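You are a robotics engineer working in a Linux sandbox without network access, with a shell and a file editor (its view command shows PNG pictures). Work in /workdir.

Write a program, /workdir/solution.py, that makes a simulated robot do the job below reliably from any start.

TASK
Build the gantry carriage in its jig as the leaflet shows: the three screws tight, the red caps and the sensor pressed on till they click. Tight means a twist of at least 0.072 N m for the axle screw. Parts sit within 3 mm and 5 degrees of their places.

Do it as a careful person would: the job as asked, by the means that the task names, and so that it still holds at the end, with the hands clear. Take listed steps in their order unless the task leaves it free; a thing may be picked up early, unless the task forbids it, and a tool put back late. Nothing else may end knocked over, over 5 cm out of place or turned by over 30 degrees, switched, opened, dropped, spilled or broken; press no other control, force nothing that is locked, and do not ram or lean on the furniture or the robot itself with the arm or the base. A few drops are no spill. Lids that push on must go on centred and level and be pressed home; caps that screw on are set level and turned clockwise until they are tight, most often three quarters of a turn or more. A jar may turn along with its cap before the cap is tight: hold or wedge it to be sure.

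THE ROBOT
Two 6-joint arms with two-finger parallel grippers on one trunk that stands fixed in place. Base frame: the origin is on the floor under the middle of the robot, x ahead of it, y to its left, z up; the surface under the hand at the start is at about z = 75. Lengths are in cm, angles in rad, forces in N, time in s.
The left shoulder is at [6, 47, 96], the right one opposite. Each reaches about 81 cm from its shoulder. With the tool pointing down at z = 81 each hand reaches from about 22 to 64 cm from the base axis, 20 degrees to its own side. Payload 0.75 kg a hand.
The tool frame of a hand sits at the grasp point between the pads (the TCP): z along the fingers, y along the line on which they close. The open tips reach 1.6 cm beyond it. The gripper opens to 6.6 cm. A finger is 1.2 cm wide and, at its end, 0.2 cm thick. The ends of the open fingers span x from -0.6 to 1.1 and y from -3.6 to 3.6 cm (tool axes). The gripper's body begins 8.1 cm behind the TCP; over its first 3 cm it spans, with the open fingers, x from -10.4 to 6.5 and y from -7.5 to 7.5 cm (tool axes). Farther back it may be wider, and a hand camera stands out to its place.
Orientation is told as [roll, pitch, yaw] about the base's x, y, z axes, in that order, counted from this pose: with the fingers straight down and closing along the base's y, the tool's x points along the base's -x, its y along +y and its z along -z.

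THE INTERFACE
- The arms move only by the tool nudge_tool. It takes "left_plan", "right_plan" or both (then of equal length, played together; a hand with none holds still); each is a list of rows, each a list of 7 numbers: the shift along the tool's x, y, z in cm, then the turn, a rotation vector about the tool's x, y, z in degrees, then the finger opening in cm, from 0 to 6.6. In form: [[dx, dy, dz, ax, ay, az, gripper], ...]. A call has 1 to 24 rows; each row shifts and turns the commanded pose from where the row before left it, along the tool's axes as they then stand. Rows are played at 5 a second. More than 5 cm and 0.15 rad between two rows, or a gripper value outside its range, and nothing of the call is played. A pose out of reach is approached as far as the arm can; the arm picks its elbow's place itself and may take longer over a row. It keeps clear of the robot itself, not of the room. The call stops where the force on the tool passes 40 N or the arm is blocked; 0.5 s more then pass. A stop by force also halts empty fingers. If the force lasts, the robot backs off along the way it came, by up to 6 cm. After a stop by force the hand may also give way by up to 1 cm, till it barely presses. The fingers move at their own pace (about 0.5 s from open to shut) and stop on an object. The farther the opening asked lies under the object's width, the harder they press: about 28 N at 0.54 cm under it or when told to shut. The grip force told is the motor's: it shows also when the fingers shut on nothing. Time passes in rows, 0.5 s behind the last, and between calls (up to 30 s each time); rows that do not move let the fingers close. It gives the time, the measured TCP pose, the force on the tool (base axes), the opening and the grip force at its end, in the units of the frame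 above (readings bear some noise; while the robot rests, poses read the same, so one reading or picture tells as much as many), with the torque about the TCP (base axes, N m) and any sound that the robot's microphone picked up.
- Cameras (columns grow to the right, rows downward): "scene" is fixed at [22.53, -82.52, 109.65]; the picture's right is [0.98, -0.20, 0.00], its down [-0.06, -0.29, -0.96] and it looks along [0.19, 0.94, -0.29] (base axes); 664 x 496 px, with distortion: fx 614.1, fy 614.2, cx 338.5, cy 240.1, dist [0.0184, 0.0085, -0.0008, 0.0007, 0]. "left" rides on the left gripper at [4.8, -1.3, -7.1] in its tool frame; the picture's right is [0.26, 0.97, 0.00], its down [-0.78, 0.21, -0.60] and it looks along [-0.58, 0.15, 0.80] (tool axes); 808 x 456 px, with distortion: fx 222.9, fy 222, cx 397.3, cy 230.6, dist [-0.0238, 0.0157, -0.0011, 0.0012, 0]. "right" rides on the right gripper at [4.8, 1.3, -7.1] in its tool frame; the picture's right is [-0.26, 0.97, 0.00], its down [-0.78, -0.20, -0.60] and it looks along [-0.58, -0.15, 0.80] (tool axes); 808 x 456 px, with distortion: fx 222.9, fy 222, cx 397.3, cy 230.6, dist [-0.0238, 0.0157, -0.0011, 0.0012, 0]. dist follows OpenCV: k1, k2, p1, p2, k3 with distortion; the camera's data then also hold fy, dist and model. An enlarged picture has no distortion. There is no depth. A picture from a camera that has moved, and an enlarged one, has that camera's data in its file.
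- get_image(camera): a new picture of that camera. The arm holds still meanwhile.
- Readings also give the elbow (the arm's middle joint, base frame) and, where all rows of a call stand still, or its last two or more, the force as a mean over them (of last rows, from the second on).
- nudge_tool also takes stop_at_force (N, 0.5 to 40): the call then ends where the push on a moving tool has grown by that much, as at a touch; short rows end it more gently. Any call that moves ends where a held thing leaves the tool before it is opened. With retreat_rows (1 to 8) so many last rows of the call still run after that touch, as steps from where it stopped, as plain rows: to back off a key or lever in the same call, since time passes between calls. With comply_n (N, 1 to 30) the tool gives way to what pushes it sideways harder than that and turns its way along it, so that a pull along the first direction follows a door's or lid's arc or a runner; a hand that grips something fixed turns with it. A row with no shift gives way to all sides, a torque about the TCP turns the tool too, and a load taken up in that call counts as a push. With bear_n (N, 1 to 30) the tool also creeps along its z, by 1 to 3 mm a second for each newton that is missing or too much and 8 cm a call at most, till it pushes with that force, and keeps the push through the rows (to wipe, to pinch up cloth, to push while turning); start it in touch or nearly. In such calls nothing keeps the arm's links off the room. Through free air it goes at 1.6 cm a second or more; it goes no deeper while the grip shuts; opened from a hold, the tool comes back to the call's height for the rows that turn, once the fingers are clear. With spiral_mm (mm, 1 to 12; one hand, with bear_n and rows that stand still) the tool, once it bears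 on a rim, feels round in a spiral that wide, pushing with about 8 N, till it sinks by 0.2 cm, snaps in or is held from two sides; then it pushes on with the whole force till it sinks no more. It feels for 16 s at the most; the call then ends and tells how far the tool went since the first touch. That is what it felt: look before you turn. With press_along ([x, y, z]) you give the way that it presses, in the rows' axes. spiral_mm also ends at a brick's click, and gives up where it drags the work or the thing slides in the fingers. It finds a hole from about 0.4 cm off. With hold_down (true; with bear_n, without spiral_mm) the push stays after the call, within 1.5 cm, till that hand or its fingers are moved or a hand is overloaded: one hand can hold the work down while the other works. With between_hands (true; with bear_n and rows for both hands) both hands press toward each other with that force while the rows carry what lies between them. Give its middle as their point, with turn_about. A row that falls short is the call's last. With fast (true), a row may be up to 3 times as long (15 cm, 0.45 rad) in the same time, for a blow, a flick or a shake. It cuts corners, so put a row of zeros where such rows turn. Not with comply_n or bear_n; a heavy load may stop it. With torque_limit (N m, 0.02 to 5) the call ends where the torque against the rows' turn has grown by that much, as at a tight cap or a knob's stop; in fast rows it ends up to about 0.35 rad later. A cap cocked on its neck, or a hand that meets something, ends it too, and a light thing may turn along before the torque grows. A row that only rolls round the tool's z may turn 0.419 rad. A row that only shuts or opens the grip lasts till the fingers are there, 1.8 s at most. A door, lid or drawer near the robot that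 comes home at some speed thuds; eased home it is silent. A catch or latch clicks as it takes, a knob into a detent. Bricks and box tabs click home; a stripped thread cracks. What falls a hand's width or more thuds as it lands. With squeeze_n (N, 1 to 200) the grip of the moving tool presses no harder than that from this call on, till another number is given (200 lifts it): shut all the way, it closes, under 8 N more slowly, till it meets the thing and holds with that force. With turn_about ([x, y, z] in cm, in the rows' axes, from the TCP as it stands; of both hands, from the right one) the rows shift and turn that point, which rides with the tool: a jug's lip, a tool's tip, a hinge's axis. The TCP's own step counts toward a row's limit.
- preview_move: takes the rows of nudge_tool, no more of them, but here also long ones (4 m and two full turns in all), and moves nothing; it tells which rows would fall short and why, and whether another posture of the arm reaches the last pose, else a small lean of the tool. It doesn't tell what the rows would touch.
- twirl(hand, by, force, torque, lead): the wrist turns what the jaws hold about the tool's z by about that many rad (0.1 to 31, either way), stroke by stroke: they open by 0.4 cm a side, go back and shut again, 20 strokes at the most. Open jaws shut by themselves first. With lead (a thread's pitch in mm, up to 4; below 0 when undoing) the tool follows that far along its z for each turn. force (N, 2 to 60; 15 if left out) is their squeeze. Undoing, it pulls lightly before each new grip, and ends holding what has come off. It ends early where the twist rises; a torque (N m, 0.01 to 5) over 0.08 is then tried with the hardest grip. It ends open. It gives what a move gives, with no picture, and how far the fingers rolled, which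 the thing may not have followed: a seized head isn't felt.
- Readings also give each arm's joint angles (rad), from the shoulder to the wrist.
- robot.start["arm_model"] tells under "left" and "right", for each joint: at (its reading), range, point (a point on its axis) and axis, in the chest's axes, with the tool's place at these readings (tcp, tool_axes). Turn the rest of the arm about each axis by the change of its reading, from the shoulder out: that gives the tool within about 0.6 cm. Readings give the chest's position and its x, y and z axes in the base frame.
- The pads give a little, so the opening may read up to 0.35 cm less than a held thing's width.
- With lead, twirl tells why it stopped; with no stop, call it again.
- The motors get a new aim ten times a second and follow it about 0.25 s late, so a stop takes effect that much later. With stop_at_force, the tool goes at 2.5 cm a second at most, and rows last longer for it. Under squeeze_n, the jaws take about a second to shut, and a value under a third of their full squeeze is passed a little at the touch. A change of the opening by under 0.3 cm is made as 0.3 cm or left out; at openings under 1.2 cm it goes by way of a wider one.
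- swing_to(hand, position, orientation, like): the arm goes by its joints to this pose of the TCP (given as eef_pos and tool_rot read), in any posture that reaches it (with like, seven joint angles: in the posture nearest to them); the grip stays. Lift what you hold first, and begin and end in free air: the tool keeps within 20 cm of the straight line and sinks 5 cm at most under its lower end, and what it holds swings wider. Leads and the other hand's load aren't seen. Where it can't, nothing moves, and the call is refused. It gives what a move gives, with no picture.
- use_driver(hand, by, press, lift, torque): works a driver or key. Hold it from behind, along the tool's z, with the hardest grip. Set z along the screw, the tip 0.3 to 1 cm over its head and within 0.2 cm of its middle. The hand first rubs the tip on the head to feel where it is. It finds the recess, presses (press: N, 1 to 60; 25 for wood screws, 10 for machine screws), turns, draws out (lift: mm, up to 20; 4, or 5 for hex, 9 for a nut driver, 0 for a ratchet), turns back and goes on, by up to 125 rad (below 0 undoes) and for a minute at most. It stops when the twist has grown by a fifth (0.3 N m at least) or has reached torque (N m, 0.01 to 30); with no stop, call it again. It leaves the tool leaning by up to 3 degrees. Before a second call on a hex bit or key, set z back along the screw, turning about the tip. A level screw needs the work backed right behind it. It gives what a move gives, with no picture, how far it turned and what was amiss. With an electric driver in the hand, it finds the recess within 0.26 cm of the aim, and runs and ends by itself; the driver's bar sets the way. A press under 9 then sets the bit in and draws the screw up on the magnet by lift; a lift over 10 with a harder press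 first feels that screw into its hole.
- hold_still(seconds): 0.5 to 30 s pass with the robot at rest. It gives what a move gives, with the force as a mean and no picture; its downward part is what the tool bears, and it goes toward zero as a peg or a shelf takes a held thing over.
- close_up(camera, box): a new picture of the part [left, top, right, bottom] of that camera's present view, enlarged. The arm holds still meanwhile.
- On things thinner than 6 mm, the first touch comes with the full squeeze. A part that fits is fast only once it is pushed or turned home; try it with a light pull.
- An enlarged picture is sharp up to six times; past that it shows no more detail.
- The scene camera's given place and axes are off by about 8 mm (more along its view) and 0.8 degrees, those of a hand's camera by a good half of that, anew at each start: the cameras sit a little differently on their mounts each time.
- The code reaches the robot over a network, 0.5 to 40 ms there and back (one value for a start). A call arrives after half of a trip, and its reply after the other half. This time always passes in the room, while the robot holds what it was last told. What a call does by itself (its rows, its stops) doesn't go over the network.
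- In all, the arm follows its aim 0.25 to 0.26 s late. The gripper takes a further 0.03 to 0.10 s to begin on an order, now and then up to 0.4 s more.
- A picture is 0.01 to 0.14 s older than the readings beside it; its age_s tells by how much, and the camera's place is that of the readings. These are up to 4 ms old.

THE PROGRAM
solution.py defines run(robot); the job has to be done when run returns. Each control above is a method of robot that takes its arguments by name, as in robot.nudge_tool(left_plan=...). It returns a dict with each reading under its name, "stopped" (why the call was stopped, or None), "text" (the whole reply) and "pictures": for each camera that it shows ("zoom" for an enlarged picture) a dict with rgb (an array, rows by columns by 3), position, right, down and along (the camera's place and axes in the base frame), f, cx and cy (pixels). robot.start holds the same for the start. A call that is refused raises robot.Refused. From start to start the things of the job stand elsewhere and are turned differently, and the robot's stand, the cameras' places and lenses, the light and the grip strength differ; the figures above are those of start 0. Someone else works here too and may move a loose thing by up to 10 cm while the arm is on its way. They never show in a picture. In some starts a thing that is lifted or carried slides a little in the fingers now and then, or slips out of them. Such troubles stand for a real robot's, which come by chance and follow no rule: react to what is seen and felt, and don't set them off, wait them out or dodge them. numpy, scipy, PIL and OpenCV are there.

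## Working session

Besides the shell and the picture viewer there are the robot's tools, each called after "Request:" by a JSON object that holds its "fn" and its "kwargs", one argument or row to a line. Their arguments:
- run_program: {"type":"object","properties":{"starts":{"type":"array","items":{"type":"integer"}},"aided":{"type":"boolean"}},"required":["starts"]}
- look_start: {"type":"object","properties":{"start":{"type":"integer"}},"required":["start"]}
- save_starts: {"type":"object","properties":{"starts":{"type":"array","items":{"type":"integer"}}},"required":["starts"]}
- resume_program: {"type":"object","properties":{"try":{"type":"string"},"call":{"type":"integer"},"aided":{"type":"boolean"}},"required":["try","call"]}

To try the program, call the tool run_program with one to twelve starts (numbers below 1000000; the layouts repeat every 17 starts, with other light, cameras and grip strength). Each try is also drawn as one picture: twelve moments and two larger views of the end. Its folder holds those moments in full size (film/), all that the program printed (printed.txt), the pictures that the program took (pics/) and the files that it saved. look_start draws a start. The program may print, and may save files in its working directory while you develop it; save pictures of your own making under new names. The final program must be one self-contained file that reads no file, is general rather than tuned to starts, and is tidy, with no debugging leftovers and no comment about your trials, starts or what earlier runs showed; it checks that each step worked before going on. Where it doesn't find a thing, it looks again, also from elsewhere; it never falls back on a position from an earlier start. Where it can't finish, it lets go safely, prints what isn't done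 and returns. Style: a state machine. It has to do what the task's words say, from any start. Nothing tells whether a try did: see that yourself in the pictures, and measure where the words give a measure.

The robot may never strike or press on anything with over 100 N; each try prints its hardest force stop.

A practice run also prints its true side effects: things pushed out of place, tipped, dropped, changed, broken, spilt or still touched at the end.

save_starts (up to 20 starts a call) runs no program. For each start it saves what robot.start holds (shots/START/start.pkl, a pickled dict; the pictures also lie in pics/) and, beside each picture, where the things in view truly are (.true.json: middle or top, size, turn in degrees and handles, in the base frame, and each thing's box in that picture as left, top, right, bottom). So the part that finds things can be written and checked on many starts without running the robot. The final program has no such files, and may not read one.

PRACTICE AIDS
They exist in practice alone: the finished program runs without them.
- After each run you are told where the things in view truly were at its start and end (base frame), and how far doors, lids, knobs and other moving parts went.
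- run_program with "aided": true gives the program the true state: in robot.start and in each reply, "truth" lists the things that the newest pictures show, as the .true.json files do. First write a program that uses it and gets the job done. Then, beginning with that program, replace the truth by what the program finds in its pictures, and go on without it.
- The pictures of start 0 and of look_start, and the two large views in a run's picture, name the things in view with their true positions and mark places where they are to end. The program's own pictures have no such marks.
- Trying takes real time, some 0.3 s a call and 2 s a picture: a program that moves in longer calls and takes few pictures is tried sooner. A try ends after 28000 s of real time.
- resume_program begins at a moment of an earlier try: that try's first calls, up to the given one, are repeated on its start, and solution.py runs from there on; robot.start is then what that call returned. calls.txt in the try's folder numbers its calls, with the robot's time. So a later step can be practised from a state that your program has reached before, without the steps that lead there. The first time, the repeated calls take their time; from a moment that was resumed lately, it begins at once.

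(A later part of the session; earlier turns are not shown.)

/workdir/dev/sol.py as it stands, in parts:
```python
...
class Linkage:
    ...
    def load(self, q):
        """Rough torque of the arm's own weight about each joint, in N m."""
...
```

```bash
cd /workdir && cat dev/src/60_bench.py dev/src/80_survey.py solution.py dev/dbg.py dev/off.py dev/ed.py dev/build.py dev/t5.py
```

```text
# ------------------------------------------------------------------------------------------ bench

class Carving:
    """Finds what else stands on the bench. A cell is free if the mat shows through it, or two unlike backgrounds do."""
    CORNER, COUNT = np.array([18.0, -62.0]), (66, 124, 23)
    MAT, PALE, WOOD, OTHER = 1, 2, 4, 8

    def __init__(self, level):
        self.cells = np.moveaxis(np.indices(self.COUNT), 0, -1) + np.r_[self.CORNER + 0.5, level + 0.3]
        self.shown = np.zeros(self.COUNT, np.uint8)
        self.views = np.zeros(self.COUNT, int)
        self.explained = np.zeros(self.COUNT[:2], bool)

    def add(self, picture):
        red, blue = np.moveaxis(picture.tint, 2, 0)
        bright = picture.rgb[..., 1] > 95
        state = np.where(picture.silhouette(picture.screens(), 20), 0, self.OTHER).astype(np.uint8)
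        for code, mask, size in ((self.PALE, bright & (np.hypot(red, blue) < 0.15) & (state > 0), 5),
                                 (self.WOOD, bright & (abs(red - 0.25) < 0.17) & (abs(blue + 0.45) < 0.2), 5),
                                 (self.MAT, picture.strangeness < 1, 3)):
            state[cv2.erode(mask.astype(np.uint8), np.ones((size, size))) > 0] = code
        undecided = self.shown & self.MAT == 0
        pixels = picture.pixels(self.cells[undecided])
        ahead = apply(invert(picture.camera), self.cells[undecided])[:, 2] > 3
        columns, rows = np.clip(pixels.round(), 0, picture.size - 1).astype(int).T
        seen = state[rows, columns] * (picture.contains(pixels) & ahead)
        self.shown[undecided] |= seen
        self.views[undecided] += seen > 0

    def explain(self, shape, pose):
        """Leaves out the place of a thing whose shape is known."""
        planes = ConvexHull(apply(pose, shape.points)[:, :2]).equations
        self.explained |= (self.cells[:, :, 0, :2] @ planes[:, :2].T + planes[:, 2]).max(2) < 1.3

    def heights(self):
        bare = self.shown[:, :, 0] & self.MAT > 0
        outline = cv2.convexHull(np.argwhere(bare)[:, ::-1].astype(np.int32))
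        on_mat = cv2.erode(cv2.fillConvexPoly(np.zeros(bare.shape, np.uint8), outline, 1), np.ones((3, 3)))
        standing = np.maximum.accumulate(on_mat > 0, 0) & ~bare & ~self.explained & (self.views[:, :, 0] >= 2)
        unlike = self.shown & (self.PALE | self.WOOD) == self.PALE | self.WOOD
        solid = (self.shown & self.MAT == 0) & ~unlike & (self.views >= 2)
        heights = np.full(bare.shape, 2.0)
        for layer in range(2, self.COUNT[2]):
            heights[solid[:, :, layer] & (layer - heights < np.where(heights > 5, 7, 2))] = layer + 1
        return heights * ndimage.binary_opening(standing, np.ones((2, 2)))


class Bench:
    """What is known of the bench: the jig, the parts and the room that other things take up."""

    def __init__(self, jig):
        self.jig, self.level = jig, origin(jig)[2]
        self.parts = []
        self.carving = Carving(self.level)
        self.carving.explain(JIG, jig)

    def loose(self, kind=None):
        return [part for part in self.parts if not part.fitted and kind in (None, part.kind)]

    def things(self, without=None):
        return [(JIG, self.jig)] + [(part.kind.shape, part.pose) for part in self.parts if part is not without]

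    def screens(self, picture, without=None):
        """The things that may hide the edges of another."""
        return picture.screens() + [(shape, pose, 0.03) for shape, pose in self.things(without) if shape is not without]

    def scan(self, hand, held=None):
        """Takes a picture, forgets the parts that are gone and identifies the new ones."""
        picture = hand.look()
        eye = origin(picture.camera)
        self.carving.add(picture)
        for part in self.loose():
            around = picture.pixels(part.middle + oblong(1.2, 1.2, 0))
            if part is not held and picture.contains(around).all() and self.in_plain_view(eye, part.middle):
                (left, top), (right, bottom) = around.min(0).astype(int), around.max(0).astype(int) + 1
                if picture.strangeness[top:bottom, left:right].max() < 1:
                    self.parts.remove(part)
        for outline, colour in picture.blobs(self.level + 0.5, picture.silhouette(self.things(), 2)):
            centre, size, angle = cv2.minAreaRect(outline[:, :2].astype(np.float32))
            place = np.r_[centre, self.level]
            known = (norm((origin(self.jig) - place)[:2]) < 8 or
                     any(norm((part.middle - place)[:2]) < part.kind.radius + 0.2 for part in self.parts))
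            kinds = [kind for kind in KINDS if kind.colour == colour and min(size) > kind.radius - 1
                     and 0.5 * kind.radius < max(size) < 2.6 * kind.radius + 2]
            if kinds and not known and self.in_plain_view(eye, place):
                self.identify(hand, kinds, place, deg(angle))
        return picture

    @staticmethod
    def in_plain_view(eye, point):
        return norm(eye - point) < 46 and angle_between(eye - point, UP) < deg(52)

    def identify(self, hand, kinds, place, yaw):
        """Tries these kinds of part on an enlarged picture of a place."""
        picture = hand.zoom(place + lathe([(kinds[-1].radius + 1, z) for z in (0, 2)]))
        for kind in kinds:
            turns = 12 if kind is SCREW else {ROUND: 1, 6: 3}.get(kind.folds, 8)
            yaws = yaw + np.arange(turns) * 2 * np.pi / turns / (6 if kind.folds == 6 else 1)
            match = self.locate(picture, kind, [kind.lying(place, y, tip) for y in yaws for tip in kind.tips], 1.0)
            found = Part(kind, match.pose)
            if match.score > 0.62:
                self.parts = [part for part in self.parts if part.fitted or norm(part.middle - found.middle) > 0.9]
                self.parts.append(found)
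                self.carving.explain(kind.shape, match.pose)
                return

    def locate(self, picture, kind, guesses, doubt):
        """The best match of a part that lies on the bench, within so many cm of one of the guesses."""
        if kind is SCREW:
            return picture.match_screw(guesses, [screen for screen in self.screens(picture) if screen[0] is not kind.shape])
        pivot = shift(apply(guesses[0], kind.middle))
        pixels = picture.focal[0] / norm(origin(pivot) - origin(picture.camera))
        sigma = spread((0.1, 0.1, 0.1 if kind.folds == ROUND else 15), (doubt, doubt, 0.15))
        return picture.best_match(kind.shape, guesses, sigma, screens=picture.screens(), pivot=pivot,
                                  reach=int(np.clip(0.1 * kind.radius * pixels, 4, 20)), slide=int(doubt * pixels))


# ----------------------------------------------------------------------------------------- survey

SURVEY_HEIGHT = BENCH_TOP + 26
WORK_MIDDLE = np.array([42.0, 0.0, BENCH_TOP])
# A view is given by the swing of the lean away from the arm's line, that lean and the hand's spin, in degrees.
JIG_VIEWS = ((0, 20, 0), (30, 25, -70), (-30, 25, 70), (0, 35, 150))
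BENCH_VIEWS = (((34, 38), (0, 0, 0)), ((58, 38), (0, 20, 0)), ((40, 26), (0, 10, 60)), ((30, 10), (0, 15, 0)),
               ((46, 6), (0, 20, 0)), ((58, 8), (0, 30, 0)), ((56, 22), (0, 30, -60)))


def overlooking(hand, point, height, view):
    """A posture at this height of the tool, with the point in the camera's free view."""
    swing, lean, spin = deg(view)
    attitude = pointing(heading(point - hand.arm.shoulder) + hand.side * swing, lean) @ turn(2, hand.side * spin)
    sight, eye = apply(attitude, [-0.12, 0, 1]), origin(attitude @ hand.mount())
    return hand.arm.solve(moved_to(attitude, point - eye - sight * (point[2] - height - eye[2]) / sight[2]))


def parked(hand):
    return hand.arm.solve(shift([29, 45 * hand.side, SURVEY_HEIGHT + 2]) @ pointing(0))


def glide(hand, posture):
    """Goes to a posture above everything on the bench and comes to rest; tells whether it is in reach."""
    if not np.isfinite(hand.arm.strain(posture)):
        return False
    hand.follow([posture])
    hand.rest()
    return True


def sight_fingers(hand, calibration):
    hand.set_fingers(4.0)
    picture = hand.zoom(apply(hand.pose, fingers(4.0, 2.5).points))
    match = picture.best_match(fingers(hand.opening), picture.tool @ shift(np.outer((-0.8, -0.4, 0, 0.4, 0.8), UP)),
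                               spread(0.7, 0.4), slide=70, reach=20)
    if match.score > 0.85:
        calibration.add(picture, match, of_jig=False)


def calibrate(hands):
    """Calibrates both hands and returns the jig's pose."""
    calibration = Calibration(hands)
    for hand in hands:
        hand.anchor(max(SURVEY_HEIGHT + 1 - origin(hand.pose)[2], 0))
        glide(hand, parked(hand))
    for hand in hands:
        for place, view in BENCH_VIEWS:
            sight_fingers(hand, calibration)
            if calibration.count(hand, of_jig=False):
                break
            glide(hand, overlooking(hand, np.r_[place[0], place[1] * hand.side, BENCH_TOP], SURVEY_HEIGHT, view))
        hand.grip = 0.0
        for attempt, view in enumerate(2 * JIG_VIEWS):
            middle = WORK_MIDDLE + [0, 4 * attempt * hand.side, 0] if calibration.jig is None else origin(calibration.jig)
            if glide(hand, overlooking(hand, middle, SURVEY_HEIGHT, view)):
                picture = hand.look() if calibration.jig is None else hand.zoom(middle + lathe([(13, 0), (13, 4)]))
                if match := spot_jig(picture, BENCH_TOP):
                    calibration.add(picture, match)
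            if calibration.count(hand, of_jig=True) >= len(JIG_VIEWS):
                break
        glide(hand, parked(hand))
        if calibration.count(hand, of_jig=True) < 2 or not calibration.count(hand, of_jig=False):
            raise Trouble(f'the {hand.name} hand could not be calibrated on the jig')
    calibration.solve()
    return calibration


def survey(hands, bench, offset=(0, 0)):
    for hand in hands:
        hand.grip = 0.0
        for place, view in BENCH_VIEWS:
            point = np.r_[np.add(place, offset) * (1, hand.side), bench.level]
            if glide(hand, overlooking(hand, point, SURVEY_HEIGHT, view)):
                bench.scan(hand)
        glide(hand, parked(hand))


import sys; sys.path.insert(0,'/workdir/dev')
from dbg import *
def run(robot):
    hands=[Hand(robot,'left'),Hand(robot,'right')]; bench=None
    try:
        C=calibrate(hands); bench=Bench(C.jig); survey(hands,bench)
        print(origin(C.jig),len(bench.parts),[len(bench.loose(k)) for k in KINDS],len(bench.riddles),time.process_time())
    finally: save(robot,parts=bench and [(p.kind.name,p.pose) for p in bench.parts],jig=bench and bench.jig,heights=bench and bench.carving.heights(),riddles=bench and bench.riddles)
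# development helpers (not part of the final program)
import sys,pickle,time; sys.path.insert(0,'/workdir/dev')
import sol
from sol import *
np.set_printoptions(precision=2,suppress=True,linewidth=220)
LOG=[]
_init=Picture.__init__
def init(self,hand,data):
    _init(self,hand,data)
    if data is not hand.lens:
        d=dict(data); d['rgb']=cv2.imencode('.png',d['rgb'],[cv2.IMWRITE_PNG_COMPRESSION,1])[1]
        self.index=len(LOG); LOG.append(dict(hand=hand.name,joints=hand.joints,opening=hand.opening,data=d,cal=hand.calibration,fits=[],time=hand.reply['time_s']))
Picture.__init__=init
NAMES={id(k.shape):k.name for k in KINDS}; NAMES[id(JIG)]='jig'
def note(self,name,m):
    if hasattr(self,'index'): LOG[self.index]['fits'].append((name,m.pose,m.score))
    return m
_match=Picture.match; _ms=Picture.match_screw
Picture.match=lambda self,shape,*a,**k: note(self,NAMES.get(id(shape),'fingers'),_match(self,shape,*a,**k))
Picture.match_screw=lambda self,*a,**k: note(self,'axle screw',_ms(self,*a,**k))
def save(robot,**k):
    start={n:v for n,v in robot.start.items()}
    pickle.dump(dict(pics=LOG,start=start,**k),open('data.pkl','wb'))
# offline helpers: replay saved pictures
import sys,pickle,json,glob,time; sys.path.insert(0,'/workdir/dev')
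from sol import *
np.set_printoptions(precision=2,suppress=True,linewidth=220)
KN={k.name:k for k in KINDS}
class Run:
    def __init__(s,run):
        s.D=pickle.load(open(f'/workdir/runs/{run}/data.pkl','rb')); s.start=s.D['start']; s.no=int(run.split('start')[1])
        s.H={n:Hand(s,n) for n in('left','right')}; s.L=s.D['pics']
    def pic(s,i,last=False):
        p=s.L[i]; h=s.H[p['hand']]; h.joints=p['joints']; h.opening=p['opening']
        h.calibration=[q for q in s.L if q['hand']==p['hand']][-1]['cal'] if last else p['cal']
        d=dict(p['data']); d['rgb']=cv2.imdecode(d['rgb'],1); return Picture(h,d)
    def show(s,i,gamma=1,best=True):
        p=s.pic(i); im=(255*(p.data['rgb']/255.)**gamma).astype('u1'); F={}
        for n,pose,sc in s.L[i]['fits']:
            if n not in F or sc>F[n][1] or not best: F[n]=(pose,sc)
        for k,(n,(pose,sc)) in enumerate(F.items()):
            draw(p,JIG if n=='jig' else fingers(p.opening) if n=='fingers' else KN[n].shape,pose,im)
            cv2.putText(im,f'{n} {sc:.2f}',(5,50+25*k),0,.8,(255,255,0),2)
        cv2.putText(im,f'#{i} {p.hand.name} t={s.L[i]["time"]}',(5,22),0,.8,(255,255,0),2)
        return im
def truth(start):
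    T={}
    for f in glob.glob(f'/workdir/shots/{start%17}/pics/*.true.json'):
        for t in json.load(open(f))['things']: T[tuple(t['centre'])]=t
    return list(T.values())
def mont(ims,f='/workdir/v/a.png',cols=3,w=None):
    ims=[np.clip(i,0,255).astype('u1') for i in ims]
    if w: ims=[cv2.resize(i,(w,int(w*ims[0].shape[0]/ims[0].shape[1])),interpolation=cv2.INTER_AREA) for i in ims]
    ims+=[ims[0]*0]*(-len(ims)%cols)
    cv2.imwrite(f,np.vstack([np.hstack(ims[k:k+cols]) for k in range(0,len(ims),cols)])[:,:,::-1])
def draw(p,shape,pose,im=None,col=(255,255,0),screens=()):
    im=p.data['rgb'].copy() if im is None else im
    for u in p.edge_points(shape,pose,screens)[1]: cv2.circle(im,(int(round(u[0])),int(round(u[1]))),1 if p.focal[0]>500 else 0,col,-1)
    return im
if __name__=='__main__':
    # off.py RUN indices cols width gamma
    R=Run(sys.argv[1]); I=eval('np.r_[%s]'%sys.argv[2]); a=sys.argv[3:]+[3,600,1][len(sys.argv)-3:]
    mont([R.show(i%len(R.L),float(a[2])) for i in I],cols=int(a[0]),w=int(a[1]))
# tiny patch helper: ed('20', old, new)
import glob
def ed(n,old,new,count=1):
    p=glob.glob(f'/workdir/dev/src/{n}*.py')[0]; s=open(p).read()
    assert old in s,('NOT FOUND',n,old[:70])
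    open(p,'w').write(s.replace(old,new,count) if count else s.replace(old,new))
def cut(n,start,end,new):
    p=glob.glob(f'/workdir/dev/src/{n}*.py')[0]; s=open(p).read()
    a=s.index(start); b=s.index(end,a+1) if end else len(s)
    open(p,'w').write(s[:a]+new+s[b:])
import glob
open('/workdir/dev/sol.py','w').write(''.join(open(f).read() for f in sorted(glob.glob('/workdir/dev/src/*.py'))).rstrip()+'\n')
from off import *
ims=[]
for run in sys.argv[1:]:
    R=Run(run); D=R.D
    if D['jig'] is None: print(run,'no jig'); continue
    Hh=D['heights']; im=cv2.resize(cv2.applyColorMap((Hh*11).astype('u1'),cv2.COLORMAP_TURBO)[:,:,::-1],None,fx=6,fy=6,interpolation=cv2.INTER_NEAREST)
    px=lambda P:((np.atleast_2d(P)[:,[1,0]]-[-62,18])*6).astype('i4')
    cv2.polylines(im,[cv2.convexHull(px(apply(D['jig'],JIG.points)))],1,(255,0,255))
    for n,pose in D['parts']: cv2.polylines(im,[cv2.convexHull(px(apply(pose,KN[n].shape.points)))],1,(255,255,255)); cv2.putText(im,n.split()[0][:3]+n.split()[1][:2],px(origin(pose))[0]+6,0,.35,(255,255,255))
    for P,d in D['riddles']: cv2.drawMarker(im,px(P)[0],(255,0,0),1,8)
    err=[]
    for t in truth(R.no):
        e=[apply(pose,KN[n].middle)-t['centre'] for n,pose in D['parts'] if n==t['name']]
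        e=min(e,key=norm) if e else np.ones(3)*9
        if norm(e[:2])>1: cv2.circle(im,px(np.array(t['centre']))[0],8,(255,255,0),2); print('  missing',t['name'],t['centre'])
        else: err.append(e)
    sc={}
    for p in R.L:
        if p['fits']:
            n,pose,s=max(p['fits'],key=lambda f:f[2]); sc.setdefault(n,[]).append(round(s,2))
    print(run,origin(D['jig']),len(D['parts']),'err',np.mean(err,0),np.std(err,0),len(R.L),{n[:9]:min(v) for n,v in sc.items()})
    cv2.putText(im,run,(5,15),0,.5,(255,255,255)); ims.append(im)
mont(ims,cols=2 if len(ims)<7 else 3,w=None if len(ims)<7 else 660)
```

View /workdir/start0/pics/000_scene.png

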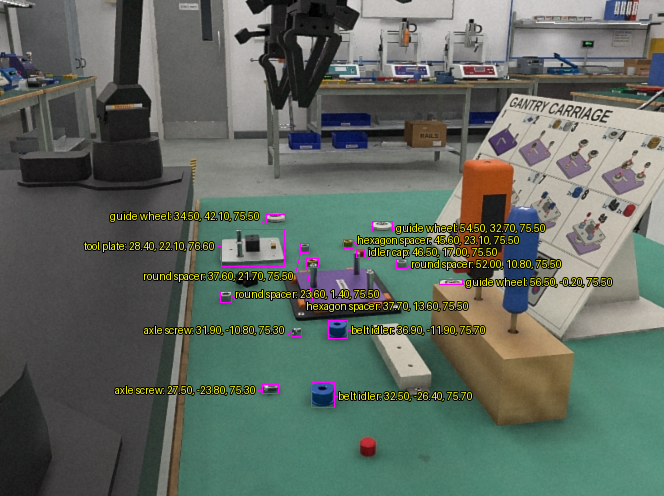

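```bash
cd /workdir && ls v runs runs/015* shots shots/0 shots/0/pics && cat runs/015*/calls.txt | head -20 && python3 -c "
import json
d=json.load(open('shots/0/pics/000_scene.true.json'))
print(d.keys())
for t in d['things']: print({k:v for k,v in t.items() if k!='box'})
"
```

```text
runs:
002_start0
003_start0
004_start0
005_start0
006_start0
007_start0
008_start0
009_start0
010_start0
010_start20
011_start20
012_start20
013_start20
014_start0
014_start20
014_start23
014_start33
015_start18
015_start19
015_start21
015_start22

runs/015_start18:
calls.txt
data.pkl
film
film.png
pics
printed.txt
solution.py

runs/015_start19:
calls.txt
data.pkl
film
film.png
pics
printed.txt
solution.py

runs/015_start21:
calls.txt
data.pkl
film
film.png
pics
printed.txt
solution.py

runs/015_start22:
calls.txt
data.pkl
film
film.png
pics
printed.txt
solution.py

shots:
0
1
10
11
12
13
14
15
16
2
3
4
5
6
7
8
9

shots/0:
pics
start.pkl

shots/0/pics:
000_left.json
000_left.png
000_left.true.json
000_right.json
000_right.png
000_right.true.json
000_scene.json
000_scene.png
000_scene.true.json

v:
a.png
b.png
c.png
d.png
j.png
leaf.png
leaf2.png
sc0.png
sc1.png
sc2.png
td0.png
td1.png
1 0.8 s swing_to
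2 3.1 s nudge_tool
3 3.8 s nudge_tool
4 4.6 s swing_to
5 7.8 s nudge_tool
6 8.5 s nudge_tool
7 9.4 s nudge_tool
8 9.4 s close_up
9 13.1 s nudge_tool
10 13.8 s nudge_tool
11 13.8 s get_image
12 17.0 s nudge_tool
13 17.7 s nudge_tool
14 17.7 s close_up
15 23.2 s nudge_tool
16 24.6 s nudge_tool
17 25.3 s nudge_tool
18 25.3 s close_up
19 27.8 s nudge_tool
20 28.5 s nudge_tool
dict_keys(['time_s', 'things'])
{'name': 'round spacer', 'centre': [55.0, -5.9, 75.5], 'size': [1.6, 1.6, 1.0], 'yaw': -25.0, 'tilt': 0, 'foot_top_z': [75.0, 76.0]}
{'name': 'round spacer', 'centre': [23.6, 1.4, 75.5], 'size': [1.6, 1.6, 1.0], 'yaw': 62.0, 'tilt': 0, 'foot_top_z': [75.0, 76.0]}
{'name': 'hexagon spacer', 'centre': [45.6, 23.1, 75.5], 'size': [2.0, 1.7, 1.0], 'yaw': 127.0, 'tilt': 0, 'foot_top_z': [75.0, 76.0]}
{'name': 'round spacer', 'centre': [52.0, 10.8, 75.5], 'size': [1.6, 1.6, 1.0], 'yaw': 9.0, 'tilt': 0, 'foot_top_z': [75.0, 76.0]}
{'name': 'round spacer', 'centre': [37.6, 21.7, 75.5], 'size': [1.6, 1.6, 1.0], 'yaw': -128.0, 'tilt': 0, 'foot_top_z': [75.0, 76.0]}
{'name': 'hexagon spacer', 'centre': [37.7, 13.6, 75.5], 'size': [2.0, 1.7, 1.0], 'yaw': -111.0, 'tilt': 0, 'foot_top_z': [75.0, 76.0]}
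{'name': 'guide wheel', 'centre': [56.5, -0.2, 75.5], 'size': [3.9, 3.9, 1.1], 'yaw': 72.0, 'tilt': 0, 'foot_top_z': [75.0, 76.1]}
{'name': 'guide wheel', 'centre': [54.5, 32.7, 75.5], 'size': [3.9, 3.9, 1.1], 'yaw': 161.0, 'tilt': 0, 'foot_top_z': [75.0, 76.1]}
{'name': 'guide wheel', 'centre': [34.5, 42.1, 75.5], 'size': [3.9, 3.9, 1.1], 'yaw': 52.0, 'tilt': 0, 'foot_top_z': [75.0, 76.1]}
{'name': 'tool plate', 'centre': [28.4, 22.1, 76.6], 'size': [12.4, 10.4, 3.1], 'yaw': -91.0, 'tilt': 0, 'foot_top_z': [75.0, 78.1]}
{'name': 'belt idler', 'centre': [32.5, -26.4, 75.7], 'size': [2.4, 2.4, 1.4], 'yaw': -123.0, 'tilt': 0, 'foot_top_z': [75.0, 76.4]}
{'name': 'belt idler', 'centre': [36.9, -11.9, 75.7], 'size': [2.4, 2.4, 1.4], 'yaw': 161.0, 'tilt': 0, 'foot_top_z': [75.0, 76.4]}
{'name': 'axle screw', 'centre': [49.8, -12.3, 75.3], 'size': [0.9, 0.9, 1.6], 'yaw': -17.0, 'tilt': 78, 'foot_top_z': [74.6, 76.1]}
{'name': 'axle screw', 'centre': [31.9, -10.8, 75.3], 'size': [0.9, 0.9, 1.6], 'yaw': 104.0, 'tilt': 78, 'foot_top_z': [74.6, 76.1]}
{'name': 'axle screw', 'centre': [27.5, -23.8, 75.3], 'size': [0.9, 0.9, 1.6], 'yaw': -41.0, 'tilt': 78, 'foot_top_z': [74.6, 76.1]}
{'name': 'idler cap', 'centre': [46.5, 17.0, 75.5], 'size': [1.4, 1.4, 1.1], 'yaw': 5.0, 'tilt': 0, 'foot_top_z': [75.0, 76.1]}
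```

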